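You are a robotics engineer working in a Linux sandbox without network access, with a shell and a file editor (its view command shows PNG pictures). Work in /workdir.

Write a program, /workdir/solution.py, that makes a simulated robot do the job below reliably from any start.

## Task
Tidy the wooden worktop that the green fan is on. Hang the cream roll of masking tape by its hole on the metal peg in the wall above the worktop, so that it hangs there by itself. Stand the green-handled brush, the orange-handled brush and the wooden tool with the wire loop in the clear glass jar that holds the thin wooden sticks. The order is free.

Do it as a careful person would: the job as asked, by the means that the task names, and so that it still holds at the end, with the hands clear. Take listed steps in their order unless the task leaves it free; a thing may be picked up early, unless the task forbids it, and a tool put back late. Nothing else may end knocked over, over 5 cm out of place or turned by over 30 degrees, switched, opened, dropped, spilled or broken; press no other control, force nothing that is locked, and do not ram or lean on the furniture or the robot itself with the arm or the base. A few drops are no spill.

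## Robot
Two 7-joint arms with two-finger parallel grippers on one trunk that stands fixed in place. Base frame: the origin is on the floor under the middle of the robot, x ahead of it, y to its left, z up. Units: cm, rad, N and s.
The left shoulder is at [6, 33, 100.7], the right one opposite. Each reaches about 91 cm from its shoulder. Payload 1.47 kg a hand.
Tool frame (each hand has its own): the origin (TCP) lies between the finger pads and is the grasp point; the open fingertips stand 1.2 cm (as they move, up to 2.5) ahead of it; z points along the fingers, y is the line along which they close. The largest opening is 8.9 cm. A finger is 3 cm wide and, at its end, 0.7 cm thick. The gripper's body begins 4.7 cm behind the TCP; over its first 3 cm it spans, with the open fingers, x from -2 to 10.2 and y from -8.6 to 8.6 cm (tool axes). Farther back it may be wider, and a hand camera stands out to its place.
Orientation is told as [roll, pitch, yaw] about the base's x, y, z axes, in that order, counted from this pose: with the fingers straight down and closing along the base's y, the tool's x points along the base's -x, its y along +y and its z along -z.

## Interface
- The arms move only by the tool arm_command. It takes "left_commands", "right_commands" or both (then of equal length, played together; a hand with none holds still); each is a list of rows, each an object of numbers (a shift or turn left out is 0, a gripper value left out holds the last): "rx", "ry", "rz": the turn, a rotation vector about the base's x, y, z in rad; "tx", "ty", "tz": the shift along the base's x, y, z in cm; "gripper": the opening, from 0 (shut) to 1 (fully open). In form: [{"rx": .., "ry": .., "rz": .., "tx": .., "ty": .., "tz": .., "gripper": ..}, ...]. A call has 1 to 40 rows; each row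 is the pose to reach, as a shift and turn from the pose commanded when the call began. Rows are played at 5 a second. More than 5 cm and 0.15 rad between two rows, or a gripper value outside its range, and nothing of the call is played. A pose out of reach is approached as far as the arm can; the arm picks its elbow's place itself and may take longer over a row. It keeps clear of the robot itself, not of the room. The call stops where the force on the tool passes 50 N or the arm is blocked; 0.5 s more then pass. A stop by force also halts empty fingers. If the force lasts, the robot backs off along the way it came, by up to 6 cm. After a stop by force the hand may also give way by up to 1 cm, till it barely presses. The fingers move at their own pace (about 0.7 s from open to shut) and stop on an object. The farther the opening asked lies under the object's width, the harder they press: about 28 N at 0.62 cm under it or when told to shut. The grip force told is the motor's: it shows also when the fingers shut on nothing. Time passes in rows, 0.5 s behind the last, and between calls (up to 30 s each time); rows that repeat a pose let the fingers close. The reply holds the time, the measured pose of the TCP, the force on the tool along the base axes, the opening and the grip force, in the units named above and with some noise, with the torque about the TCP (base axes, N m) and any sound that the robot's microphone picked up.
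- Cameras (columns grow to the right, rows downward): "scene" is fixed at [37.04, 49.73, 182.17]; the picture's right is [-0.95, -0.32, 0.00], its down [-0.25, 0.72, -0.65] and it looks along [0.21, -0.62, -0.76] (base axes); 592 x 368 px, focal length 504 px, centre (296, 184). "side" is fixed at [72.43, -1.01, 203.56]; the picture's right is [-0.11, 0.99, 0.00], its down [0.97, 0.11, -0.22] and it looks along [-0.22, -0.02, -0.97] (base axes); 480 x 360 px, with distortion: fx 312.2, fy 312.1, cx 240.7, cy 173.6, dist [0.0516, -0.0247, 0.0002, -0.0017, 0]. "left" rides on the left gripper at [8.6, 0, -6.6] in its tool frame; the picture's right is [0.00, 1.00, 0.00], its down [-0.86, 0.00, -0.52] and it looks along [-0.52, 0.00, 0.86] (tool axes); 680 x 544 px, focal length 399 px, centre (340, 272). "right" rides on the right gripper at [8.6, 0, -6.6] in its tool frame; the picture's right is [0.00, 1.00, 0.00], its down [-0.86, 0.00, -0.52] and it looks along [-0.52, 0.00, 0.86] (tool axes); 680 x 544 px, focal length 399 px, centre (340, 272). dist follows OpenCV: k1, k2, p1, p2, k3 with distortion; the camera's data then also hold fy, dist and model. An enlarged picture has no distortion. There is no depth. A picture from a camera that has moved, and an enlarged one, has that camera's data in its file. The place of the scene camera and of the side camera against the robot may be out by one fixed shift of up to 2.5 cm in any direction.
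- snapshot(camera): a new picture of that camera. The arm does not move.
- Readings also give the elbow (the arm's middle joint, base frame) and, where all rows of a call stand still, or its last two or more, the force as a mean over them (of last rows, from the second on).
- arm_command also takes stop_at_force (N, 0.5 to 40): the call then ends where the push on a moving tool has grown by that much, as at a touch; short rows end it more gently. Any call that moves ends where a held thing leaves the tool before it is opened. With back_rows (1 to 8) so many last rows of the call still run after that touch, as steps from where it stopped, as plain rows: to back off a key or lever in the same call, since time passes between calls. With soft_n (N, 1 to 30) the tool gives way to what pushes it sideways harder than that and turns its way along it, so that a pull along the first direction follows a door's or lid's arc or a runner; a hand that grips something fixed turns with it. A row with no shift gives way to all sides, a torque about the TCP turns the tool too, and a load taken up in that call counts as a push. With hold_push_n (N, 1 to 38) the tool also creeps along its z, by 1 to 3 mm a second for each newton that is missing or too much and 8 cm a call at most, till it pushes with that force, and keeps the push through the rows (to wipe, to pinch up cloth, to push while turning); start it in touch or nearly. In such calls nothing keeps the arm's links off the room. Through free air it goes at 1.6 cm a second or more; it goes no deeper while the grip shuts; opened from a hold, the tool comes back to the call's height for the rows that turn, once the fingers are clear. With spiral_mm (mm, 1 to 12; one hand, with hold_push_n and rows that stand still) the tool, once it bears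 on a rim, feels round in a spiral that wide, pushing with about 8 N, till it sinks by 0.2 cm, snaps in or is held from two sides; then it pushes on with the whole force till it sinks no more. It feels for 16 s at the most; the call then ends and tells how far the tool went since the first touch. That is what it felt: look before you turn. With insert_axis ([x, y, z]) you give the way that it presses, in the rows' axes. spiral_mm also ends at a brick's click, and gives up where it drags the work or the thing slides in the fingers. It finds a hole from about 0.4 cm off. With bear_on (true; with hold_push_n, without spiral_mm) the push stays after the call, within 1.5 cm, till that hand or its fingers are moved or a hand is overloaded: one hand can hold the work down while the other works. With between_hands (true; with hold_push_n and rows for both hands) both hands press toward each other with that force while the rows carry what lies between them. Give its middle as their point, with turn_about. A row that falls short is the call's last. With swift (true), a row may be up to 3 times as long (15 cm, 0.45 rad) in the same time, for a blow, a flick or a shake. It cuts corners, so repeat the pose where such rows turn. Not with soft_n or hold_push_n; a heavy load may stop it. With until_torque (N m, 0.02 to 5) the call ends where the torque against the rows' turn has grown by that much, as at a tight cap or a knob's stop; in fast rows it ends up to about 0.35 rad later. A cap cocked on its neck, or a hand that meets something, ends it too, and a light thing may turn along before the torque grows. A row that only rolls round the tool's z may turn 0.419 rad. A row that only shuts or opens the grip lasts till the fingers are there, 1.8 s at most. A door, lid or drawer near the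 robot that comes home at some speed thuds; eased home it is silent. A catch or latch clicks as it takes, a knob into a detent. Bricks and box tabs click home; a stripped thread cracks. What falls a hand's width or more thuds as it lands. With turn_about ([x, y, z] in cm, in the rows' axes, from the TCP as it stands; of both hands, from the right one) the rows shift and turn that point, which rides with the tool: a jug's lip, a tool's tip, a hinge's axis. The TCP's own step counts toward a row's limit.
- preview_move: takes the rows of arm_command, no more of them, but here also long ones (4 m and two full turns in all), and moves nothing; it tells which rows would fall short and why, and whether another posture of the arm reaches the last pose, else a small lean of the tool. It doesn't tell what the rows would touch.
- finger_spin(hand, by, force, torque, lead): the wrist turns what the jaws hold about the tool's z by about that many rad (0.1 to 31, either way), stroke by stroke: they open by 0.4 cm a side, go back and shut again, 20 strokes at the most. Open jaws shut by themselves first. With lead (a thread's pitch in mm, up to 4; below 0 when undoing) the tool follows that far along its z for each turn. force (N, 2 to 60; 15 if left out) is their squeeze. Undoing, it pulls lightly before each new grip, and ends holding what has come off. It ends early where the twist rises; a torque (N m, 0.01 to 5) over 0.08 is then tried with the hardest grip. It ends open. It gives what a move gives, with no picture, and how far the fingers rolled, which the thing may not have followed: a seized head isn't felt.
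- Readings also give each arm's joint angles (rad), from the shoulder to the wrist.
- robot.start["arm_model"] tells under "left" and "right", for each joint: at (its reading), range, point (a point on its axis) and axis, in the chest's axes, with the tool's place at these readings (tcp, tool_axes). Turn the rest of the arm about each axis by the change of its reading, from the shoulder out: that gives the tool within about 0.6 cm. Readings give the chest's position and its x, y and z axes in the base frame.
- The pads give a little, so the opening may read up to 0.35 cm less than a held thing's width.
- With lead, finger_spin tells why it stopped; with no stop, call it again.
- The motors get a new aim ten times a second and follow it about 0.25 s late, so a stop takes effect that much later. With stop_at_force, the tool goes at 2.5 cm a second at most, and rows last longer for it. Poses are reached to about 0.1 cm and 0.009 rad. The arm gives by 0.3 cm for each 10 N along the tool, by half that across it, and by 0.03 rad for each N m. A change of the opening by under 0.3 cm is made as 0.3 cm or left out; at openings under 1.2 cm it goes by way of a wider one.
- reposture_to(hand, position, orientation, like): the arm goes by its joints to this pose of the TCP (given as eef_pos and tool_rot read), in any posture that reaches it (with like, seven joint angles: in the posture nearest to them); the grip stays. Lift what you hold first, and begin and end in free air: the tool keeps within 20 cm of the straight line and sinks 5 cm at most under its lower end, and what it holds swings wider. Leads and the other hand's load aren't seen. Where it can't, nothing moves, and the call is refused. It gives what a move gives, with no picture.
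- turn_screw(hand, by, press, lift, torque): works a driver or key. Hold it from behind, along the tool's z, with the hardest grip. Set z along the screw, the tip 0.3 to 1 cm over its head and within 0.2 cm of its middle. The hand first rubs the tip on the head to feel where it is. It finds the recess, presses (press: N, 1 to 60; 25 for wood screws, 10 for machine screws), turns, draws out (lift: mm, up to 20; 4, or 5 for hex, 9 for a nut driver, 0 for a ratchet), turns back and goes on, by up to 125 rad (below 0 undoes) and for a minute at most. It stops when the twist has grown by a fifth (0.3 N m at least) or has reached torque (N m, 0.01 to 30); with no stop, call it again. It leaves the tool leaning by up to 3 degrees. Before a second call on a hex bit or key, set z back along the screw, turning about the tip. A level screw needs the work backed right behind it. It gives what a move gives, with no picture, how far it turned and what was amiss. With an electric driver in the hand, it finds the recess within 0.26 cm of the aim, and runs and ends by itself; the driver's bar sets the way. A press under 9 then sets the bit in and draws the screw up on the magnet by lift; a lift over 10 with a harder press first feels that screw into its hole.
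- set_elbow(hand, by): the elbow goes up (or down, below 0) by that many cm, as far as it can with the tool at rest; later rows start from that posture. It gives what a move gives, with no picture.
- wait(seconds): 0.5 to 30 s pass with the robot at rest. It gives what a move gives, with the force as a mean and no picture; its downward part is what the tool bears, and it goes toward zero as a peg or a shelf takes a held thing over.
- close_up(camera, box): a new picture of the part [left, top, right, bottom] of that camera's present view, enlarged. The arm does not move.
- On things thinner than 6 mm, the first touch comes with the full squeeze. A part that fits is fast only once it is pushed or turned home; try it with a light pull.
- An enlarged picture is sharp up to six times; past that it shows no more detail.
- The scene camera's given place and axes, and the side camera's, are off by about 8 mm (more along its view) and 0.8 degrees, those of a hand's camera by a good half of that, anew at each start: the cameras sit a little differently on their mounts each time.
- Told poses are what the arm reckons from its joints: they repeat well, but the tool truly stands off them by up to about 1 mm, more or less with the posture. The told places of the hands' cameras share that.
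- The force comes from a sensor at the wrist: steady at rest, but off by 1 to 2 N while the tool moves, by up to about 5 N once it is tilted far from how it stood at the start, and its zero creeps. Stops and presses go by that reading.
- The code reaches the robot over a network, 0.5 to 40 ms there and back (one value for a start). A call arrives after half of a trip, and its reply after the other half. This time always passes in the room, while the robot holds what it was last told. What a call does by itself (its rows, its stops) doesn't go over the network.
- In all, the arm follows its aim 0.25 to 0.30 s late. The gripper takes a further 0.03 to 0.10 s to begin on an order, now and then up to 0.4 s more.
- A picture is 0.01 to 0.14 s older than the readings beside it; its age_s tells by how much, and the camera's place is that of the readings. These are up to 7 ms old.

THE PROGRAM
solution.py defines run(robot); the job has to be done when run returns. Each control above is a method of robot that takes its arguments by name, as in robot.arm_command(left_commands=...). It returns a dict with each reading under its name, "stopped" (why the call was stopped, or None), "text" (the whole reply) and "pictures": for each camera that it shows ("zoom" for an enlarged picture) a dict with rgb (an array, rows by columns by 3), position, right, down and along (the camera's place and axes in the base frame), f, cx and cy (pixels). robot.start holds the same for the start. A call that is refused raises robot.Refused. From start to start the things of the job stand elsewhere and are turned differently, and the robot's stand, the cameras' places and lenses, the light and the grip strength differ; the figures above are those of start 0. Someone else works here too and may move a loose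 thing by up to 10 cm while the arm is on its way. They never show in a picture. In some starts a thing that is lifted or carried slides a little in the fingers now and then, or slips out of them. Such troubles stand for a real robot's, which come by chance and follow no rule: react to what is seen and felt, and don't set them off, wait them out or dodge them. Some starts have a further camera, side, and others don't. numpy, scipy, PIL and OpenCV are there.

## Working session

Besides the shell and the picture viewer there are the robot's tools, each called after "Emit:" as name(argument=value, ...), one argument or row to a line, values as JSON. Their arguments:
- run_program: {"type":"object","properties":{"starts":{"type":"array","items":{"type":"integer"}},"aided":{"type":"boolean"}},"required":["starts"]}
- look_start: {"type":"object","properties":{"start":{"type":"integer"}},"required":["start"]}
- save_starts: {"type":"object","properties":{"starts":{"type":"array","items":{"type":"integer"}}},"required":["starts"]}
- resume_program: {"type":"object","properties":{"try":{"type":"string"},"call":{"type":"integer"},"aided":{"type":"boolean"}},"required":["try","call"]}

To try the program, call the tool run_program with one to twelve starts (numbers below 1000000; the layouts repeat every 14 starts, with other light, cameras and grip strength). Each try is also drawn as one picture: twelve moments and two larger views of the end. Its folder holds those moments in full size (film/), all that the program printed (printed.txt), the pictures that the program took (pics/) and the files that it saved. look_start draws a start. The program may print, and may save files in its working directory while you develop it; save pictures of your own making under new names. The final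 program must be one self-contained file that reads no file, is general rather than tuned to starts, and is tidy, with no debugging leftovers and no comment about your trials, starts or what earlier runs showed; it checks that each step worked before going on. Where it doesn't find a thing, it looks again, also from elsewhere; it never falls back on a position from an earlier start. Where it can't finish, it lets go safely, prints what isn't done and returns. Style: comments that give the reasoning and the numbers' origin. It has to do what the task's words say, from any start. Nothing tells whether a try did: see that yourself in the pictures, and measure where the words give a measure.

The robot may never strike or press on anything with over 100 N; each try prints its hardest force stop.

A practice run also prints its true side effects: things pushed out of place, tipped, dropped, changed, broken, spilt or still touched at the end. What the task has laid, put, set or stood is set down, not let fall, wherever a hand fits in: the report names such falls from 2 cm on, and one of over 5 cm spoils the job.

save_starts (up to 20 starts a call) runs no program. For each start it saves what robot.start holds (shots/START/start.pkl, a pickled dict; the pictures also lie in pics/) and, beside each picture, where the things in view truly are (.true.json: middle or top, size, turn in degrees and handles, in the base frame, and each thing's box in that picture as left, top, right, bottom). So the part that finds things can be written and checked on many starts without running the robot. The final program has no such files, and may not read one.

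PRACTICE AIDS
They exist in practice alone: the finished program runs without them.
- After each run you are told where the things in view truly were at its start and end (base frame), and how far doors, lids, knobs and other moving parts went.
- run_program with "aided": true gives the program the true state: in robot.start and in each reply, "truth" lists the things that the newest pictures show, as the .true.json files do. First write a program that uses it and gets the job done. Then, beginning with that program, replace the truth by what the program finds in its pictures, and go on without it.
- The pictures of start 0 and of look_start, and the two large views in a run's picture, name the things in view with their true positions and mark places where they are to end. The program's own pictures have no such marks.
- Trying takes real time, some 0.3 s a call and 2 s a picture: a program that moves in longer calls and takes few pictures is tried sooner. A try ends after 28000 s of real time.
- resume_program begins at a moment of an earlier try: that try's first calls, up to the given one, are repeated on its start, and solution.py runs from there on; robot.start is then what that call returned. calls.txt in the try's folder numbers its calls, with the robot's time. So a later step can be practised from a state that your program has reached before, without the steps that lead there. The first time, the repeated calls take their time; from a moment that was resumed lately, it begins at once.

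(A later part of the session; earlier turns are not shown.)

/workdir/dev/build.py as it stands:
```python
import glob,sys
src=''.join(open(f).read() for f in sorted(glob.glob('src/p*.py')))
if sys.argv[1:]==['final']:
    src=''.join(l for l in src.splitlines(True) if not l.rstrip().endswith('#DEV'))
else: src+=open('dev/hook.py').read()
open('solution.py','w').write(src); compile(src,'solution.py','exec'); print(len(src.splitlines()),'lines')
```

Emit:
run_program(
  starts=[730002,730003,730004,730005,730006,730007,730008,730009,730012,730013,730014,730015],
)

```text
start 730002: the program ran to its end; ended at 553 s after 308 calls; force stops 0; side effects: none; picture: runs/032_start730002/film.png
truly, at the start (base frame, cm): masking tape roll middle [58.8, -27.0, 87.9], turned -90.0 degrees; wall peg top [86.5, 0.0, 127.5], turned -90.0 degrees; worn green brush middle [53.2, -17.9, 87.3], turned -166.0 degrees; stick jar top [54.8, -46.0, 87.5], turned -90.0 degrees; worn orange brush middle [47.6, 1.0, 87.3], turned 127.0 degrees; wire loop tool middle [46.2, -37.4, 87.4], turned 149.0 degrees
truly, at the end (base frame, cm): masking tape roll middle [86.5, -0.1, 123.5], turned -73.0 degrees; wall peg top [86.5, 0.0, 127.5], turned -90.0 degrees; worn green brush middle [54.4, -46.3, 95.0], turned 65.0 degrees; stick jar top [54.8, -46.0, 87.5], turned -90.0 degrees; worn orange brush middle [54.9, -46.9, 94.9], turned 71.0 degrees; wire loop tool middle [53.9, -45.2, 93.1], turned -127.0 degrees; fan rotor middle [72.8, -10.0, 100.5], turned to -0.0 degrees (shut 0.0, open 360.0); wooden dowel middle [53.7, -46.3, 94.4], turned -160.0 degrees; wooden dowel middle [54.0, -46.6, 94.3], turned -160.0 degrees; wooden dowel middle [54.3, -47.7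, 95.0], turned -156.0 degrees; wooden dowel middle [55.2, -47.2, 94.4], turned -38.0 degrees; stick jar middle [54.8, -46.0, 92.3], turned -90.0 degrees; small drying fan middle [73.0, -10.0, 98.0], turned -90.0 degrees; small rings drawer middle [75.5, -34.7, 93.6], slid to 0.0 (shut 0.0, open 8.5); dial middle [42.0, -48.0, 91.8], turned to 0.0 degrees (shut 0.0, open 355.0); fan switch middle [69.2, -9.3, 89.6], slid to 0.0 (shut 0.0, open 1.4)
truly, parts that move: fan rotor turns from 0 (shut) to 360 (open) degrees: -0 at the start, -0 to -0 on the way, -0 at the end; fan switch slides from 0 (shut) to 14 (open) mm: 0 at the start, 0 to 0 on the way, 0 at the end; small rings drawer slides from 0 (shut) to 85 (open) mm: 0 at the start, 0 to 0 on the way, 0 at the end; dial turns from 0 (shut) to 355 (open) degrees: 0 at the start, 0 to 0 on the way, 0 at the end; tap spout turns from 0 (shut) to 60 (open) degrees: 0 at the start, 0 to 0 on the way, 0 at the end; small beads drawer slides from 0 (shut) to 85 (open) mm: 0 at the start, 0 to 0 on the way, 0 at the end; small bells drawer slides from 0 (shut) to 85 (open) mm: 0 at the start, 0 to 0 on the way, 0 at the end; small hooks drawer slides from 0 (shut) to 85 (open) mm: 0 at the start, 0 to 0 on the way, 0 at the end

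start 730003: the program ran to its end; ended at 652 s after 349 calls; force stops 0; side effects: none; picture: runs/032_start730003/film.png
truly, at the start (base frame, cm): masking tape roll middle [53.8, -22.0, 87.9], turned -90.0 degrees; wall peg top [81.5, 5.0, 127.5], turned -90.0 degrees; worn green brush middle [47.1, 6.1, 87.3], turned 144.0 degrees; stick jar top [49.8, -41.0, 87.5], turned -90.0 degrees; worn orange brush middle [34.9, -13.6, 87.3], turned 7.0 degrees; wire loop tool middle [59.6, -38.8, 87.4], turned 110.0 degrees; tap spout middle [71.7, 42.5, 113.0], turned to 0.0 degrees (shut 0.0, open 60.0)
truly, at the end (base frame, cm): masking tape roll middle [81.6, 5.0, 123.4], turned -88.0 degrees; wall peg top [81.5, 5.0, 127.5], turned -90.0 degrees; worn green brush middle [50.0, -41.9, 94.9], turned 82.0 degrees; stick jar top [49.8, -41.0, 87.5], turned -90.0 degrees; worn orange brush middle [49.5, -41.5, 95.0], turned 80.0 degrees; wire loop tool middle [51.1, -41.1, 93.1], turned -70.0 degrees; fan rotor middle [67.8, -5.0, 100.5], turned to -0.0 degrees (shut 0.0, open 360.0); wooden dowel middle [48.7, -41.4, 94.4], turned -165.0 degrees; wooden dowel middle [49.1, -41.7, 94.4], turned -162.0 degrees; wooden dowel middle [49.3, -42.7, 95.0], turned -157.0 degrees; wooden dowel middle [50.2, -42.3, 94.4], turned -36.0 degrees; stick jar middle [49.8, -41.0, 92.3], turned -90.0 degrees; small drying fan middle [68.0, -5.0, 98.0], turned -90.0 degrees; small rings drawer middle [70.5, -29.7, 93.6], slid to 0.0 (shut 0.0, open 8.5); dial middle [37.0, -43.0, 91.8], turned to 0.0 degrees (shut 0.0, open 355.0); fan switch middle [64.2, -4.3, 89.6], slid to 0.0 (shut 0.0, open 1.4)
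truly, parts that move: tap spout turns from 0 (shut) to 60 (open) degrees: 0 at the start, 0 to 0 on the way, 0 at the end; fan rotor turns from 0 (shut) to 360 (open) degrees: -0 at the start, -0 to -0 on the way, -0 at the end; fan switch slides from 0 (shut) to 14 (open) mm: 0 at the start, 0 to 0 on the way, 0 at the end; small rings drawer slides from 0 (shut) to 85 (open) mm: 0 at the start, 0 to 0 on the way, 0 at the end; dial turns from 0 (shut) to 355 (open) degrees: 0 at the start, 0 to 0 on the way, 0 at the end; small beads drawer slides from 0 (shut) to 85 (open) mm: 0 at the start, 0 to 0 on the way, 0 at the end; small bells drawer slides from 0 (shut) to 85 (open) mm: 0 at the start, 0 to 0 on the way, -0 at the end; small hooks drawer slides from 0 (shut) to 85 (open) mm: 0 at the start, 0 to 0 on the way, -0 at the end

start 730004: the program ran to its end; ended at 479 s after 263 calls; force stops 0; side effects: none; picture: runs/032_start730004/film.png
truly, at the start (base frame, cm): masking tape roll middle [53.8, -27.0, 87.9], turned -90.0 degrees; wall peg top [81.5, 0.0, 127.5], turned -90.0 degrees; worn green brush middle [44.9, -3.0, 87.3], turned 123.0 degrees; stick jar top [49.8, -46.0, 87.5], turned -90.0 degrees; worn orange brush middle [40.4, -19.9, 87.3], turned -108.0 degrees; wire loop tool middle [51.8, -35.7, 87.4], turned 178.0 degrees; tap spout middle [71.7, 37.5, 113.0], turned to 0.0 degrees (shut 0.0, open 60.0)
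truly, at the end (base frame, cm): masking tape roll middle [81.6, 0.0, 123.4], turned -82.0 degrees; wall peg top [81.5, 0.0, 127.5], turned -90.0 degrees; worn green brush middle [51.2, -46.8, 95.2], turned 101.0 degrees; stick jar top [49.8, -46.0, 87.5], turned -90.0 degrees; worn orange brush middle [50.9, -46.1, 95.1], turned 104.0 degrees; wire loop tool middle [50.2, -46.0, 93.0], turned -80.0 degrees; fan rotor middle [67.8, -10.0, 100.5], turned to -0.0 degrees (shut 0.0, open 360.0); wooden dowel middle [48.6, -46.4, 94.5], turned -163.0 degrees; wooden dowel middle [49.0, -46.7, 94.4], turned -160.0 degrees; wooden dowel middle [49.3, -47.7, 95.0], turned -157.0 degrees; wooden dowel middle [50.1, -47.3, 94.4], turned -33.0 degrees; stick jar middle [49.8, -46.0, 92.3], turned -90.0 degrees; small drying fan middle [68.0, -10.0, 98.0], turned -90.0 degrees; small rings drawer middle [70.5, -34.7, 93.6], slid to 0.0 (shut 0.0, open 8.5); dial middle [37.0, -48.0, 91.8], turned to 0.0 degrees (shut 0.0, open 355.0); small drying fan plug middle [83.8, -24.0, 103.0], turned -90.0 degrees
truly, parts that move: tap spout turns from 0 (shut) to 60 (open) degrees: 0 at the start, 0 to 0 on the way, 0 at the end; fan rotor turns from 0 (shut) to 360 (open) degrees: -0 at the start, -0 to -0 on the way, -0 at the end; fan switch slides from 0 (shut) to 14 (open) mm: 0 at the start, 0 to 0 on the way, 0 at the end; small rings drawer slides from 0 (shut) to 85 (open) mm: 0 at the start, 0 to 0 on the way, 0 at the end; dial turns from 0 (shut) to 355 (open) degrees: 0 at the start, 0 to 0 on the way, 0 at the end; small beads drawer slides from 0 (shut) to 85 (open) mm: 0 at the start, 0 to 0 on the way, 0 at the end; small bells drawer slides from 0 (shut) to 85 (open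) mm: 0 at the start, 0 to 0 on the way, 0 at the end; small hooks drawer slides from 0 (shut) to 85 (open) mm: 0 at the start, 0 to 0 on the way, 0 at the end

start 730005: the program ran to its end; ended at 576 s after 307 calls; force stops 0; side effects: none; picture: runs/032_start730005/film.png
truly, at the start (base frame, cm): masking tape roll middle [53.8, -22.0, 87.9], turned -90.0 degrees; wall peg top [81.5, 5.0, 127.5], turned -90.0 degrees; worn green brush middle [36.4, 6.2, 87.3], turned -177.0 degrees; stick jar top [49.8, -41.0, 87.5], turned -90.0 degrees; worn orange brush middle [64.1, 7.6, 87.3], turned 168.0 degrees; wire loop tool middle [59.2, -37.9, 87.4], turned 70.0 degrees; tap spout middle [71.7, 42.5, 113.0], turned to 0.0 degrees (shut 0.0, open 60.0)
truly, at the end (base frame, cm): masking tape roll middle [81.5, 5.0, 123.5], turned -84.0 degrees; wall peg top [81.5, 5.0, 127.5], turned -90.0 degrees; worn green brush middle [49.8, -40.1, 95.4], turned 35.0 degrees; stick jar top [49.8, -41.0, 87.5], turned -90.0 degrees; worn orange brush middle [50.4, -39.7, 95.5], turned 54.0 degrees; wire loop tool middle [50.2, -40.9, 92.9], turned -62.0 degrees; fan rotor middle [67.8, -5.0, 100.5], turned to -0.0 degrees (shut 0.0, open 360.0); wooden dowel middle [48.5, -41.4, 94.5], turned -162.0 degrees; wooden dowel middle [48.9, -41.7, 94.4], turned -160.0 degrees; wooden dowel middle [49.3, -42.7, 95.0], turned -157.0 degrees; wooden dowel middle [50.1, -42.3, 94.4], turned -36.0 degrees; stick jar middle [49.8, -41.0, 92.3], turned -90.0 degrees; small drying fan middle [68.0, -5.0, 98.0], turned -90.0 degrees; small rings drawer middle [70.5, -29.7, 93.6], slid to 0.0 (shut 0.0, open 8.5); dial middle [37.0, -43.0, 91.8], turned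 to 0.0 degrees (shut 0.0, open 355.0); fan switch middle [64.2, -4.3, 89.6], slid to 0.0 (shut 0.0, open 1.4)
truly, parts that move: tap spout turns from 0 (shut) to 60 (open) degrees: 0 at the start, 0 to 0 on the way, 0 at the end; fan rotor turns from 0 (shut) to 360 (open) degrees: -0 at the start, -0 to -0 on the way, -0 at the end; fan switch slides from 0 (shut) to 14 (open) mm: 0 at the start, 0 to 0 on the way, 0 at the end; small rings drawer slides from 0 (shut) to 85 (open) mm: 0 at the start, 0 to 0 on the way, 0 at the end; dial turns from 0 (shut) to 355 (open) degrees: 0 at the start, 0 to 0 on the way, 0 at the end; small beads drawer slides from 0 (shut) to 85 (open) mm: 0 at the start, 0 to 0 on the way, 0 at the end; small bells drawer slides from 0 (shut) to 85 (open) mm: 0 at the start, 0 to 0 on the way, 0 at the end; small hooks drawer slides from 0 (shut) to 85 (open) mm: 0 at the start, 0 to 0 on the way, 0 at the end

start 730006: the program ran to its end; ended at 632 s after 339 calls; force stops 0; side effects: none; picture: runs/032_start730006/film.png
truly, at the start (base frame, cm): masking tape roll middle [53.8, -27.0, 87.9], turned -90.0 degrees; wall peg top [81.5, 0.0, 127.5], turned -90.0 degrees; worn green brush middle [38.2, -11.0, 87.3], turned 168.0 degrees; stick jar top [49.8, -46.0, 87.5], turned -90.0 degrees; worn orange brush middle [48.7, -2.7, 87.3], turned 156.0 degrees; wire loop tool middle [53.8, -38.0, 87.4], turned -28.0 degrees; tap spout middle [71.7, 37.5, 113.0], turned to 0.0 degrees (shut 0.0, open 60.0)
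truly, at the end (base frame, cm): masking tape roll middle [81.5, 0.1, 123.4], turned -82.0 degrees; wall peg top [81.5, 0.0, 127.5], turned -90.0 degrees; worn green brush middle [50.0, -46.9, 94.8], turned 89.0 degrees; stick jar top [49.8, -46.0, 87.5], turned -90.0 degrees; worn orange brush middle [50.6, -46.7, 95.0], turned 88.0 degrees; wire loop tool middle [48.7, -45.3, 93.1], turned -129.0 degrees; fan rotor middle [67.8, -10.0, 100.5], turned to -0.0 degrees (shut 0.0, open 360.0); wooden dowel middle [48.7, -46.4, 94.4], turned -160.0 degrees; wooden dowel middle [49.1, -46.7, 94.4], turned -159.0 degrees; wooden dowel middle [49.3, -47.7, 95.0], turned -156.0 degrees; wooden dowel middle [50.2, -47.2, 94.4], turned -36.0 degrees; stick jar middle [49.8, -46.0, 92.3], turned -90.0 degrees; small drying fan middle [68.0, -10.0, 98.0], turned -90.0 degrees; small rings drawer middle [70.5, -34.7, 93.6], slid to 0.0 (shut 0.0, open 8.5); dial middle [37.0, -48.0, 91.8], turned to 0.0 degrees (shut 0.0, open 355.0); fan switch middle [64.2, -9.3, 89.6], slid to 0.0 (shut 0.0, open 1.4)
truly, parts that move: tap spout turns from 0 (shut) to 60 (open) degrees: 0 at the start, 0 to 0 on the way, 0 at the end; fan rotor turns from 0 (shut) to 360 (open) degrees: -0 at the start, -0 to -0 on the way, -0 at the end; dial turns from 0 (shut) to 355 (open) degrees: 0 at the start, 0 to 0 on the way, 0 at the end; small rings drawer slides from 0 (shut) to 85 (open) mm: 0 at the start, 0 to 0 on the way, 0 at the end; fan switch slides from 0 (shut) to 14 (open) mm: 0 at the start, 0 to 0 on the way, 0 at the end; small beads drawer slides from 0 (shut) to 85 (open) mm: 0 at the start, 0 to 0 on the way, 0 at the end; small bells drawer slides from 0 (shut) to 85 (open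) mm: 0 at the start, 0 to 0 on the way, 0 at the end; small hooks drawer slides from 0 (shut) to 85 (open) mm: 0 at the start, 0 to 0 on the way, 0 at the end

start 730007: the program ran to its end; ended at 620 s after 330 calls; force stops 0; side effects: none; picture: runs/032_start730007/film.png
truly, at the start (base frame, cm): masking tape roll middle [53.8, -32.0, 87.9], turned -90.0 degrees; wall peg top [81.5, -5.0, 127.5], turned -90.0 degrees; worn green brush middle [42.4, -24.8, 87.3], turned 90.0 degrees; stick jar top [49.8, -51.0, 87.5], turned -90.0 degrees; worn orange brush middle [54.6, -2.8, 87.3], turned 8.0 degrees; wire loop tool middle [57.8, -46.1, 87.4], turned -90.0 degrees; tap spout middle [71.7, 32.5, 113.0], turned to 0.0 degrees (shut 0.0, open 60.0)
truly, at the end (base frame, cm): masking tape roll middle [81.6, -5.1, 123.5], turned -84.0 degrees; wall peg top [81.5, -5.0, 127.5], turned -90.0 degrees; worn green brush middle [50.0, -51.9, 94.9], turned 79.0 degrees; stick jar top [49.8, -51.0, 87.5], turned -90.0 degrees; worn orange brush middle [49.5, -51.5, 95.0], turned 77.0 degrees; wire loop tool middle [51.1, -51.2, 93.1], turned -81.0 degrees; fan rotor middle [67.8, -15.0, 100.5], turned to -0.0 degrees (shut 0.0, open 360.0); wooden dowel middle [48.7, -51.2, 94.4], turned -168.0 degrees; wooden dowel middle [49.0, -51.6, 94.4], turned -166.0 degrees; wooden dowel middle [49.3, -52.7, 95.0], turned -156.0 degrees; wooden dowel middle [50.2, -52.2, 94.4], turned -37.0 degrees; stick jar middle [49.8, -51.0, 92.3], turned -90.0 degrees; small drying fan middle [68.0, -15.0, 98.0], turned -90.0 degrees; small rings drawer middle [70.5, -39.7, 93.6], slid to 0.0 (shut 0.0, open 8.5); dial middle [37.0, -53.0, 91.8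], turned to 0.0 degrees (shut 0.0, open 355.0); fan switch middle [64.2, -14.3, 89.6], slid to 0.0 (shut 0.0, open 1.4)
truly, parts that move: tap spout turns from 0 (shut) to 60 (open) degrees: 0 at the start, 0 to 0 on the way, 0 at the end; fan rotor turns from 0 (shut) to 360 (open) degrees: -0 at the start, -0 to -0 on the way, -0 at the end; fan switch slides from 0 (shut) to 14 (open) mm: 0 at the start, 0 to 0 on the way, 0 at the end; dial turns from 0 (shut) to 355 (open) degrees: 0 at the start, 0 to 0 on the way, 0 at the end; small rings drawer slides from 0 (shut) to 85 (open) mm: 0 at the start, 0 to 0 on the way, 0 at the end; small beads drawer slides from 0 (shut) to 85 (open) mm: 0 at the start, 0 to 0 on the way, 0 at the end; small bells drawer slides from 0 (shut) to 85 (open) mm: 0 at the start, 0 to 0 on the way, 0 at the end; small hooks drawer slides from 0 (shut) to 85 (open) mm: 0 at the start, 0 to 0 on the way, 0 at the end

start 730008: the program ran to its end; ended at 625 s after 336 calls; force stops 0; side effects: none; picture: runs/032_start730008/film.png
truly, at the start (base frame, cm): masking tape roll middle [48.8, -22.0, 87.9], turned -90.0 degrees; wall peg top [76.5, 5.0, 127.5], turned -90.0 degrees; worn green brush middle [36.8, 4.6, 87.3], turned 90.0 degrees; stick jar top [44.8, -41.0, 87.5], turned -90.0 degrees; worn orange brush middle [50.8, -1.0, 87.3], turned 109.0 degrees; wire loop tool middle [50.5, -32.7, 87.4], turned -145.0 degrees; tap spout middle [66.7, 42.5, 113.0], turned to 0.0 degrees (shut 0.0, open 60.0); cold tap middle [74.5, 36.1, 93.1], turned to 0.0 degrees (shut 0.0, open 85.0)
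truly, at the end (base frame, cm): masking tape roll middle [76.9, 4.9, 123.4], turned -84.0 degrees; wall peg top [76.5, 5.0, 127.5], turned -90.0 degrees; worn green brush middle [45.1, -41.8, 94.9], turned 89.0 degrees; stick jar top [44.8, -41.0, 87.5], turned -90.0 degrees; worn orange brush middle [44.5, -41.5, 95.0], turned 84.0 degrees; wire loop tool middle [45.9, -41.0, 93.0], turned -79.0 degrees; fan rotor middle [62.8, -5.0, 100.5], turned to -0.0 degrees (shut 0.0, open 360.0); wooden dowel middle [43.7, -41.3, 94.4], turned -163.0 degrees; wooden dowel middle [44.1, -41.6, 94.3], turned -160.0 degrees; wooden dowel middle [44.3, -42.7, 95.0], turned -156.0 degrees; wooden dowel middle [45.1, -42.2, 94.4], turned -39.0 degrees; stick jar middle [44.8, -41.0, 92.3], turned -90.0 degrees; small drying fan middle [63.0, -5.0, 98.0], turned -90.0 degrees; small rings drawer middle [65.5, -29.7, 93.6], slid to 0.0 (shut 0.0, open 8.5); dial middle [32.0, -43.0, 91.8], turned to 0.0 degrees (shut 0.0, open 355.0); fan switch middle [59.2, -4.3, 89.6], slid to 0.0 (shut 0.0, open 1.4)
truly, parts that move: tap spout turns from 0 (shut) to 60 (open) degrees: 0 at the start, 0 to 0 on the way, 0 at the end; cold tap turns from 0 (shut) to 85 (open) degrees: 0 at the start, 0 to 0 on the way, 0 at the end; fan rotor turns from 0 (shut) to 360 (open) degrees: -0 at the start, -0 to -0 on the way, -0 at the end; dial turns from 0 (shut) to 355 (open) degrees: 0 at the start, 0 to 0 on the way, 0 at the end; small rings drawer slides from 0 (shut) to 85 (open) mm: 0 at the start, 0 to 0 on the way, 0 at the end; fan switch slides from 0 (shut) to 14 (open) mm: 0 at the start, 0 to 0 on the way, 0 at the end; small beads drawer slides from 0 (shut) to 85 (open) mm: 0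 at the start, 0 to 0 on the way, 0 at the end; small bells drawer slides from 0 (shut) to 85 (open) mm: 0 at the start, 0 to 0 on the way, 0 at the end

start 730009: the program ran to its end; ended at 602 s after 322 calls; force stops 0; side effects: none; picture: runs/032_start730009/film.png
truly, at the start (base frame, cm): masking tape roll middle [48.8, -27.0, 87.9], turned -90.0 degrees; wall peg top [76.5, 0.0, 127.5], turned -90.0 degrees; worn green brush middle [49.1, -9.0, 87.3], turned 133.0 degrees; stick jar top [44.8, -46.0, 87.5], turned -90.0 degrees; worn orange brush middle [40.0, 1.0, 87.3], turned 170.0 degrees; wire loop tool middle [60.9, -23.1, 87.4], turned -21.0 degrees; tap spout middle [66.7, 37.5, 113.0], turned to 0.0 degrees (shut 0.0, open 60.0); cold tap middle [74.5, 31.1, 93.1], turned to 0.0 degrees (shut 0.0, open 85.0); hot tap middle [74.5, 43.9, 93.1], turned to 0.0 degrees (shut 0.0, open 85.0)
truly, at the end (base frame, cm): masking tape roll middle [76.7, 0.0, 123.5], turned -84.0 degrees; wall peg top [76.5, 0.0, 127.5], turned -90.0 degrees; worn green brush middle [46.0, -46.8, 95.2], turned 103.0 degrees; stick jar top [44.8, -46.0, 87.5], turned -90.0 degrees; worn orange brush middle [45.1, -45.5, 95.3], turned 50.0 degrees; wire loop tool middle [45.2, -45.8, 92.9], turned -81.0 degrees; fan rotor middle [62.8, -10.0, 100.5], turned to -0.0 degrees (shut 0.0, open 360.0); wooden dowel middle [43.6, -46.3, 94.5], turned -162.0 degrees; wooden dowel middle [44.0, -46.5, 94.3], turned -161.0 degrees; wooden dowel middle [44.3, -47.6, 95.0], turned -156.0 degrees; wooden dowel middle [45.1, -47.2, 94.4], turned -38.0 degrees; stick jar middle [44.8, -46.0, 92.3], turned -90.0 degrees; small drying fan middle [63.0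, -10.0, 98.0], turned -90.0 degrees; small rings drawer middle [65.5, -34.7, 93.6], slid to 0.0 (shut 0.0, open 8.5); dial middle [32.0, -48.0, 91.8], turned to 0.0 degrees (shut 0.0, open 355.0); small drying fan plug middle [78.8, -24.0, 103.0], turned -90.0 degrees
truly, parts that move: tap spout turns from 0 (shut) to 60 (open) degrees: 0 at the start, 0 to 0 on the way, 0 at the end; cold tap turns from 0 (shut) to 85 (open) degrees: 0 at the start, 0 to 0 on the way, 0 at the end; hot tap turns from 0 (shut) to 85 (open) degrees: 0 at the start, 0 to 0 on the way, 0 at the end; fan rotor turns from 0 (shut) to 360 (open) degrees: -0 at the start, -0 to -0 on the way, -0 at the end; fan switch slides from 0 (shut) to 14 (open) mm: 0 at the start, 0 to 0 on the way, 0 at the end; dial turns from 0 (shut) to 355 (open) degrees: 0 at the start, 0 to 0 on the way, 0 at the end; small rings drawer slides from 0 (shut) to 85 (open) mm: 0 at the start, 0 to 0 on the way, 0 at the end; small beads drawer slides from 0 (shut) to 85 (open) mm: 0 at the start, 0 to 0 on the way, 0 at the end

start 730012: the program ran to its end; ended at 580 s after 321 calls; force stops 0; side effects: none; picture: runs/032_start730012/film.png
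truly, at the start (base frame, cm): masking tape roll middle [58.8, -22.0, 87.9], turned -90.0 degrees; wall peg top [86.5, 5.0, 127.5], turned -90.0 degrees; worn green brush middle [58.1, -4.6, 87.3], turned 71.0 degrees; stick jar top [54.8, -41.0, 87.5], turned -90.0 degrees; worn orange brush middle [41.3, -4.6, 87.3], turned 79.0 degrees; wire loop tool middle [62.5, -32.4, 87.4], turned -36.0 degrees
truly, at the end (base frame, cm): masking tape roll middle [85.5, 5.0, 123.6], turned -90.0 degrees; wall peg top [86.5, 5.0, 127.5], turned -90.0 degrees; worn green brush middle [56.7, -41.3, 95.2], turned 116.0 degrees; stick jar top [54.8, -41.0, 87.5], turned -90.0 degrees; worn orange brush middle [54.9, -40.4, 95.3], turned 59.0 degrees; wire loop tool middle [55.5, -40.9, 92.9], turned -63.0 degrees; fan rotor middle [72.8, -5.0, 100.5], turned to -0.0 degrees (shut 0.0, open 360.0); wooden dowel middle [53.6, -41.4, 94.4], turned -161.0 degrees; wooden dowel middle [54.0, -41.6, 94.3], turned -159.0 degrees; wooden dowel middle [54.3, -42.6, 95.0], turned -156.0 degrees; wooden dowel middle [55.1, -42.2, 94.4], turned -38.0 degrees; stick jar middle [54.8, -41.0, 92.3], turned -90.0 degrees; small drying fan middle [73.0, -5.0, 98.0], turned -90.0 degrees; small rings drawer middle [75.5, -29.7, 93.6], slid to 0.0 (shut 0.0, open 8.5); dial middle [42.0, -43.0, 91.8], turned to 0.0 degrees (shut 0.0, open 355.0); fan switch middle [69.2, -4.3, 89.6], slid to 0.0 (shut 0.0, open 1.4)
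truly, parts that move: fan rotor turns from 0 (shut) to 360 (open) degrees: -0 at the start, -0 to -0 on the way, -0 at the end; fan switch slides from 0 (shut) to 14 (open) mm: 0 at the start, 0 to 0 on the way, 0 at the end; small rings drawer slides from 0 (shut) to 85 (open) mm: 0 at the start, 0 to 0 on the way, 0 at the end; dial turns from 0 (shut) to 355 (open) degrees: 0 at the start, 0 to 0 on the way, 0 at the end; tap spout turns from 0 (shut) to 60 (open) degrees: 0 at the start, 0 to 0 on the way, 0 at the end; small beads drawer slides from 0 (shut) to 85 (open) mm: 0 at the start, 0 to 0 on the way, 0 at the end; small bells drawer slides from 0 (shut) to 85 (open) mm: 0 at the start, 0 to 0 on the way, 0 at the end; small hooks drawer slides from 0 (shut) to 85 (open) mm: 0 at the start, 0 to 0 on the way, 0 at the end
Setback with the roll of tape: the roll is no longer where it was seen

start 730013: the program ran to its end; ended at 612 s after 324 calls; force stops 0; side effects: none; picture: runs/032_start730013/film.png
truly, at the start (base frame, cm): masking tape roll middle [53.8, -22.0, 87.9], turned -90.0 degrees; wall peg top [81.5, 5.0, 127.5], turned -90.0 degrees; worn green brush middle [52.4, 5.1, 87.3], turned -104.0 degrees; stick jar top [49.8, -41.0, 87.5], turned -90.0 degrees; worn orange brush middle [32.2, -3.6, 87.3], turned 160.0 degrees; wire loop tool middle [37.6, -33.2, 87.4], turned -28.0 degrees; tap spout middle [71.7, 42.5, 113.0], turned to 0.0 degrees (shut 0.0, open 60.0)
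truly, at the end (base frame, cm): masking tape roll middle [81.8, 4.9, 123.4], turned -85.0 degrees; wall peg top [81.5, 5.0, 127.5], turned -90.0 degrees; worn green brush middle [49.9, -41.9, 94.9], turned 73.0 degrees; stick jar top [49.8, -41.0, 87.5], turned -90.0 degrees; worn orange brush middle [49.4, -41.4, 95.0], turned 69.0 degrees; wire loop tool middle [51.2, -41.1, 93.1], turned -87.0 degrees; fan rotor middle [67.8, -5.0, 100.5], turned to -0.0 degrees (shut 0.0, open 360.0); wooden dowel middle [48.7, -41.2, 94.4], turned -166.0 degrees; wooden dowel middle [49.0, -41.6, 94.3], turned -166.0 degrees; wooden dowel middle [49.3, -42.7, 95.0], turned -157.0 degrees; wooden dowel middle [50.2, -42.3, 94.4], turned -37.0 degrees; stick jar middle [49.8, -41.0, 92.3], turned -90.0 degrees; small drying fan middle [68.0, -5.0, 98.0], turned -90.0 degrees; small rings drawer middle [70.5, -29.7, 93.6], slid to 0.0 (shut 0.0, open 8.5); dial middle [37.0, -43.0, 91.8], turned to 0.0 degrees (shut 0.0, open 355.0); fan switch middle [64.2, -4.3, 89.6], slid to 0.0 (shut 0.0, open 1.4)
truly, parts that move: tap spout turns from 0 (shut) to 60 (open) degrees: 0 at the start, 0 to 0 on the way, 0 at the end; fan rotor turns from 0 (shut) to 360 (open) degrees: -0 at the start, -0 to -0 on the way, -0 at the end; fan switch slides from 0 (shut) to 14 (open) mm: 0 at the start, 0 to 0 on the way, 0 at the end; dial turns from 0 (shut) to 355 (open) degrees: 0 at the start, 0 to 0 on the way, 0 at the end; small rings drawer slides from 0 (shut) to 85 (open) mm: 0 at the start, 0 to 0 on the way, 0 at the end; small beads drawer slides from 0 (shut) to 85 (open) mm: 0 at the start, 0 to 0 on the way, 0 at the end; small bells drawer slides from 0 (shut) to 85 (open)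 mm: 0 at the start, 0 to 0 on the way, 0 at the end; small hooks drawer slides from 0 (shut) to 85 (open) mm: 0 at the start, 0 to 0 on the way, 0 at the end

start 730014: the program ran to its end; ended at 515 s after 273 calls; force stops 0; side effects: none; picture: runs/032_start730014/film.png
truly, at the start (base frame, cm): masking tape roll middle [48.8, -27.0, 87.9], turned -90.0 degrees; wall peg top [76.5, 0.0, 127.5], turned -90.0 degrees; worn green brush middle [36.0, 2.7, 87.3], turned -13.0 degrees; stick jar top [44.8, -46.0, 87.5], turned -90.0 degrees; worn orange brush middle [51.5, -4.1, 87.3], turned -116.0 degrees; wire loop tool middle [62.0, -25.0, 87.4], turned -177.0 degrees; tap spout middle [66.7, 37.5, 113.0], turned to 0.0 degrees (shut 0.0, open 60.0); cold tap middle [74.5, 31.1, 93.1], turned to 0.0 degrees (shut 0.0, open 85.0); hot tap middle [74.5, 43.9, 93.1], turned to 0.0 degrees (shut 0.0, open 85.0)
truly, at the end (base frame, cm): masking tape roll middle [76.7, -0.1, 123.5], turned -84.0 degrees; wall peg top [76.5, 0.0, 127.5], turned -90.0 degrees; worn green brush middle [44.2, -46.5, 95.0], turned 68.0 degrees; stick jar top [44.8, -46.0, 87.5], turned -90.0 degrees; worn orange brush middle [44.8, -46.1, 95.1], turned 69.0 degrees; wire loop tool middle [45.7, -46.2, 93.0], turned -57.0 degrees; fan rotor middle [62.8, -10.0, 100.5], turned to -0.0 degrees (shut 0.0, open 360.0); wooden dowel middle [43.6, -46.5, 94.5], turned -170.0 degrees; wooden dowel middle [44.0, -46.7, 94.4], turned -165.0 degrees; wooden dowel middle [44.3, -47.8, 95.0], turned -161.0 degrees; wooden dowel middle [45.1, -47.3, 94.4], turned -33.0 degrees; stick jar middle [44.8, -46.0, 92.3], turned -90.0 degrees; small drying fan middle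 [63.0, -10.0, 98.0], turned -90.0 degrees; small rings drawer middle [65.5, -34.7, 93.6], slid to 0.0 (shut 0.0, open 8.5); dial middle [32.0, -48.0, 91.8], turned to 0.0 degrees (shut 0.0, open 355.0); fan switch middle [59.2, -9.3, 89.6], slid to 0.0 (shut 0.0, open 1.4)
truly, parts that move: tap spout turns from 0 (shut) to 60 (open) degrees: 0 at the start, 0 to 0 on the way, 0 at the end; cold tap turns from 0 (shut) to 85 (open) degrees: 0 at the start, 0 to 0 on the way, 0 at the end; hot tap turns from 0 (shut) to 85 (open) degrees: 0 at the start, 0 to 0 on the way, 0 at the end; fan rotor turns from 0 (shut) to 360 (open) degrees: -0 at the start, -0 to -0 on the way, -0 at the end; fan switch slides from 0 (shut) to 14 (open) mm: 0 at the start, 0 to 0 on the way, 0 at the end; small rings drawer slides from 0 (shut) to 85 (open) mm: 0 at the start, 0 to 0 on the way, 0 at the end; dial turns from 0 (shut) to 355 (open) degrees: 0 at the start, 0 to 0 on the way, 0 at the end; small beads drawer slides from 0 (shut) to 85 (open) mm: 0 at the start, 0 to 0 on the way, 0 at the end

start 730015: the program ran to its end; ended at 567 s after 315 calls; force stops 0; side effects: none; picture: runs/032_start730015/film.png
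truly, at the start (base frame, cm): masking tape roll middle [53.8, -22.0, 87.9], turned -90.0 degrees; wall peg top [81.5, 5.0, 127.5], turned -90.0 degrees; worn green brush middle [42.3, 5.0, 87.3], turned 82.0 degrees; stick jar top [49.8, -41.0, 87.5], turned -90.0 degrees; worn orange brush middle [44.7, -14.1, 87.3], turned -78.0 degrees; wire loop tool middle [52.0, -31.9, 87.4], turned 174.0 degrees; tap spout middle [71.7, 42.5, 113.0], turned to 0.0 degrees (shut 0.0, open 60.0)
truly, at the end (base frame, cm): masking tape roll middle [81.5, 4.9, 123.5], turned -86.0 degrees; wall peg top [81.5, 5.0, 127.5], turned -90.0 degrees; worn green brush middle [50.0, -41.9, 94.8], turned 88.0 degrees; stick jar top [49.8, -41.0, 87.5], turned -90.0 degrees; worn orange brush middle [50.5, -41.4, 95.1], turned 90.0 degrees; wire loop tool middle [51.2, -41.0, 93.0], turned -87.0 degrees; fan rotor middle [67.8, -5.0, 100.5], turned to -0.0 degrees (shut 0.0, open 360.0); wooden dowel middle [48.6, -41.2, 94.5], turned -165.0 degrees; wooden dowel middle [48.9, -41.5, 94.3], turned -165.0 degrees; wooden dowel middle [49.3, -42.7, 95.0], turned -156.0 degrees; wooden dowel middle [50.2, -42.2, 94.4], turned -37.0 degrees; stick jar middle [49.8, -41.0, 92.3], turned -90.0 degrees; small drying fan middle [68.0, -5.0, 98.0], turned -90.0 degrees; small rings drawer middle [70.5, -29.7, 93.6], slid to 0.0 (shut 0.0, open 8.5); dial middle [37.0, -43.0, 91.8], turned to 0.0 degrees (shut 0.0, open 355.0); fan switch middle [64.2, -4.3, 89.6], slid to 0.0 (shut 0.0, open 1.4)
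truly, parts that move: tap spout turns from 0 (shut) to 60 (open) degrees: 0 at the start, 0 to 0 on the way, 0 at the end; fan rotor turns from 0 (shut) to 360 (open) degrees: -0 at the start, -0 to -0 on the way, -0 at the end; fan switch slides from 0 (shut) to 14 (open) mm: 0 at the start, 0 to 0 on the way, 0 at the end; dial turns from 0 (shut) to 355 (open) degrees: 0 at the start, 0 to 0 on the way, 0 at the end; small rings drawer slides from 0 (shut) to 85 (open) mm: 0 at the start, 0 to 0 on the way, 0 at the end; small beads drawer slides from 0 (shut) to 85 (open) mm: 0 at the start, 0 to 0 on the way, 0 at the end; small bells drawer slides from 0 (shut) to 85 (open) mm: 0 at the start, 0 to 0 on the way, 0 at the end; small hooks drawer slides from 0 (shut) to 85 (open) mm: 0 at the start, 0 to 0 on the way, 0 at the end
```

```bash
cd /workdir && cat dev/ends.py && python dev/ends.py 032; for d in runs/032_start*; do echo "$d: $(cat $d/printed.txt | tr '\n' '|')"; done; ls runs/032_start730012 runs/032_start730012/film; head -5 runs/032_start730012/calls.txt
```

```text
import sys, glob, cv2, numpy as np, os
run = sys.argv[1]
tiles = []
for d in sorted(glob.glob(f'runs/{run}_start*')):
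    z = sorted(glob.glob(d + '/pics/*zoom*.png'))
    if not z:
        continue
    # last round: one or two views of the roll, then the jar's views
    ims = [cv2.imread(p) for p in z[-8:]]
    import json
    meta = [json.load(open(p[:-4] + '.json')) for p in z[-8:]]
    def along(m):
        return m.get('along') or m.get('camera', {}).get('along')
    wall = [i for i, m in enumerate(meta) if along(m) and along(m)[2] > -0.5]
    a = ims[wall[-1]] if wall else ims[0]
    b = ims[-1]
    t = np.hstack([cv2.resize(x[:, 68:612], (256, 256)) for x in (a, b)])
    cv2.putText(t, d.split('start')[-1], (4, 18), 0, 0.6, (0, 255, 255), 2)
    tiles.append(t)
while len(tiles) % 3: tiles.append(np.zeros_like(tiles[0]))
cv2.imwrite('dev/ends.png', np.vstack([np.hstack(tiles[i:i+3]) for i in range(0, len(tiles), 3)]))
runs/032_start730002: 
runs/032_start730003: 
runs/032_start730004: 
runs/032_start730005: 
runs/032_start730006: 
runs/032_start730007: 
runs/032_start730008: 
runs/032_start730009: 
runs/032_start730012: Setback with the roll of tape: the roll is no longer where it was seen|
runs/032_start730013: 
runs/032_start730014: 
runs/032_start730015: 
runs/032_start730012:
calls.txt
film
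film.png
pics
printed.txt
solution.py

runs/032_start730012/film:
00_0s.png
01_25s.png
02_68s.png
03_87s.png
04_123s.png
05_155s.png
06_198s.png
07_249s.png
08_315s.png
09_372s.png
10_466s.png
11_580s.png
1 1.8 s reposture_to
2 2.9 s arm_command
3 2.9 s snapshot
4 5.1 s arm_command
5 5.1 s snapshot
```

View /workdir/runs/032_start730012/film.png

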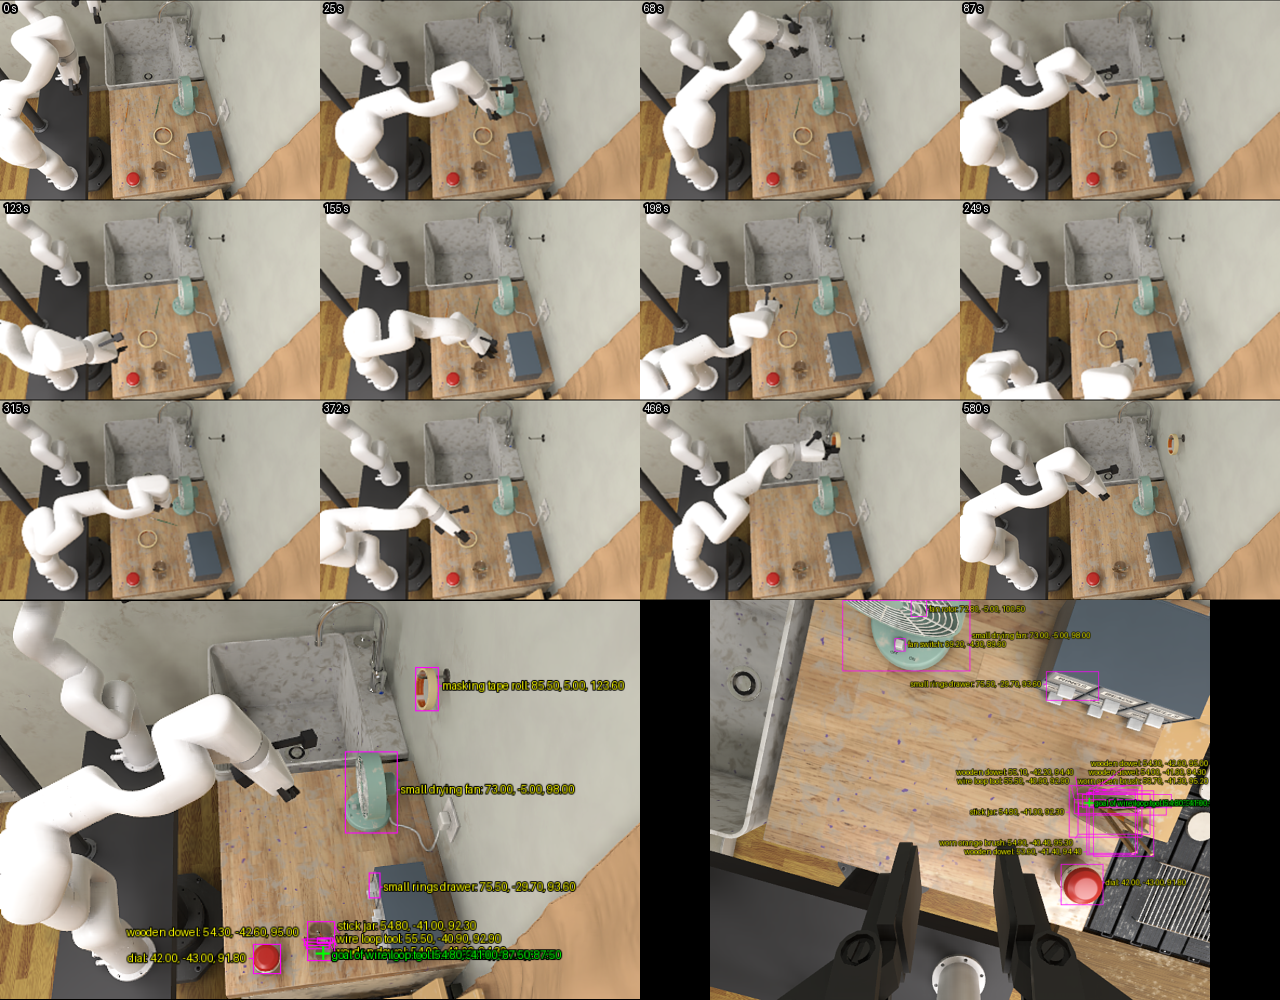

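View /workdir/dev/ends.png

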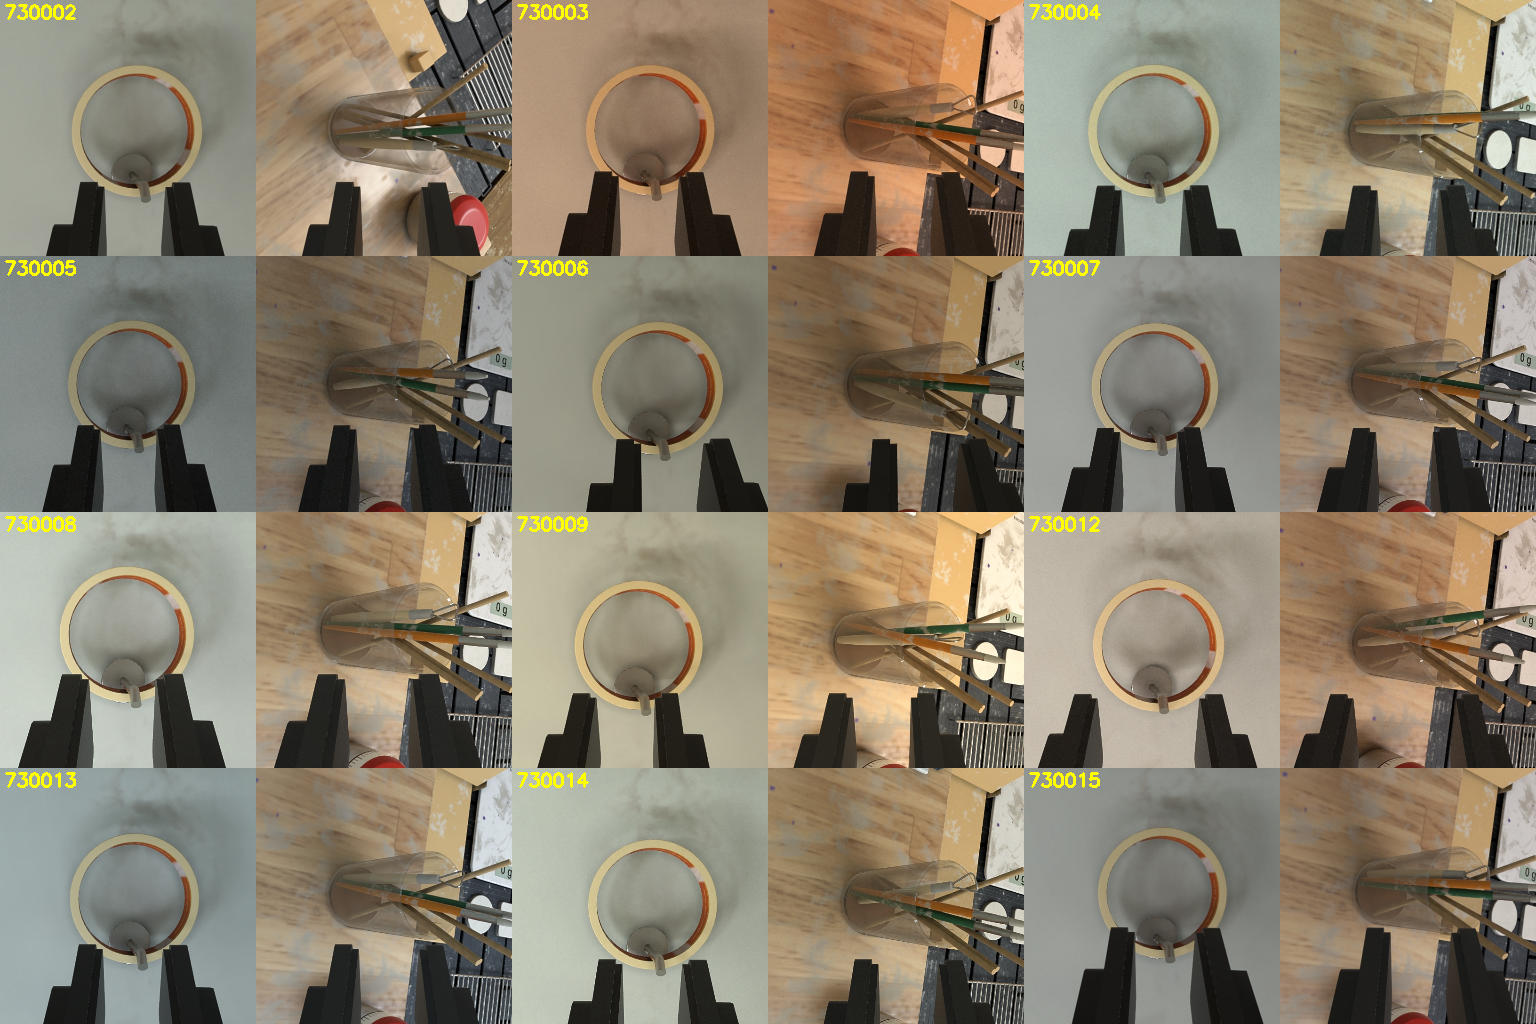

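```bash
cd /workdir && ls runs/032_start730012/pics | sed -n 1,40p | tr '\n' ' '; sed -n 30,70p runs/032_start730012/calls.txt | tr '\n' ';'; echo; cat dev/pics.py
```

```text
000_left.json 000_left.png 000_right.json 000_right.png 000_scene.json 000_scene.png 000_side.json 000_side.png 003_right.json 003_right.png 006_right.json 006_right.png 009_right.json 009_right.png 014_right.json 014_right.png 020_right.json 020_right.png 024_right.json 024_right.png 028_right.json 028_right.png 032_right.json 032_right.png 033_zoom.json 033_zoom.png 038_right.json 038_right.png 041_right.json 041_right.png 045_right.json 045_right.png 048_zoom.json 048_zoom.png 052_zoom.json 052_zoom.png 060_right.json 060_right.png 067_right.json 067_right.png 30 55.2 s arm_command;31 56.4 s arm_command;32 56.4 s snapshot;33 56.6 s preview_move;34 59.8 s arm_command;35 59.8 s snapshot;36 60.0 s preview_move;37 62.4 s arm_command;38 62.4 s snapshot;39 62.7 s preview_move;40 65.0 s arm_command;41 65.1 s close_up;42 65.2 s preview_move;43 67.8 s arm_command;44 67.8 s close_up;45 69.6 s arm_command;46 70.0 s preview_move;47 75.4 s arm_command;48 79.7 s arm_command;49 82.1 s arm_command;50 82.1 s snapshot;51 82.3 s preview_move;52 87.1 s arm_command;53 87.2 s preview_move;54 92.4 s arm_command;55 92.4 s snapshot;56 92.5 s preview_move;57 95.6 s arm_command;58 95.7 s snapshot;59 95.8 s preview_move;60 101.2 s arm_command;61 102.3 s arm_command;62 103.7 s reposture_to;63 103.7 s snapshot;64 103.8 s preview_move;65 107.4 s arm_command;66 107.4 s snapshot;67 107.6 s preview_move;68 110.7 s arm_command;69 112.5 s reposture_to;70 112.5 s snapshot;
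import sys, glob, cv2, numpy as np
d, first, last = sys.argv[1], int(sys.argv[2]), int(sys.argv[3])
cols = int(sys.argv[4]) if len(sys.argv) > 4 else 5
import json, os, re
ps = [p for p in sorted(glob.glob(f'runs/{d}/pics/*.png')) if re.search('right|zoom', os.path.basename(p))]
ps = [p for p in ps if first <= int(os.path.basename(p)[:3]) <= last]
w = 1500 // cols; h = w * 4 // 5
tiles = []
for p in ps:
    t = cv2.resize(cv2.imread(p), (w, h), interpolation=cv2.INTER_AREA)
    cv2.putText(t, os.path.basename(p)[:-4], (4, 18), 0, 0.6, (0, 255, 255), 2)
    tiles.append(t)
while len(tiles) % cols: tiles.append(np.zeros_like(tiles[0]))
cv2.imwrite('dev/m1.png', np.vstack([np.hstack(tiles[i:i+cols]) for i in range(0, len(tiles), cols)]))
print(len(ps))
```

```bash
cd /workdir && python dev/build.py
```

```text
1686 lines
```

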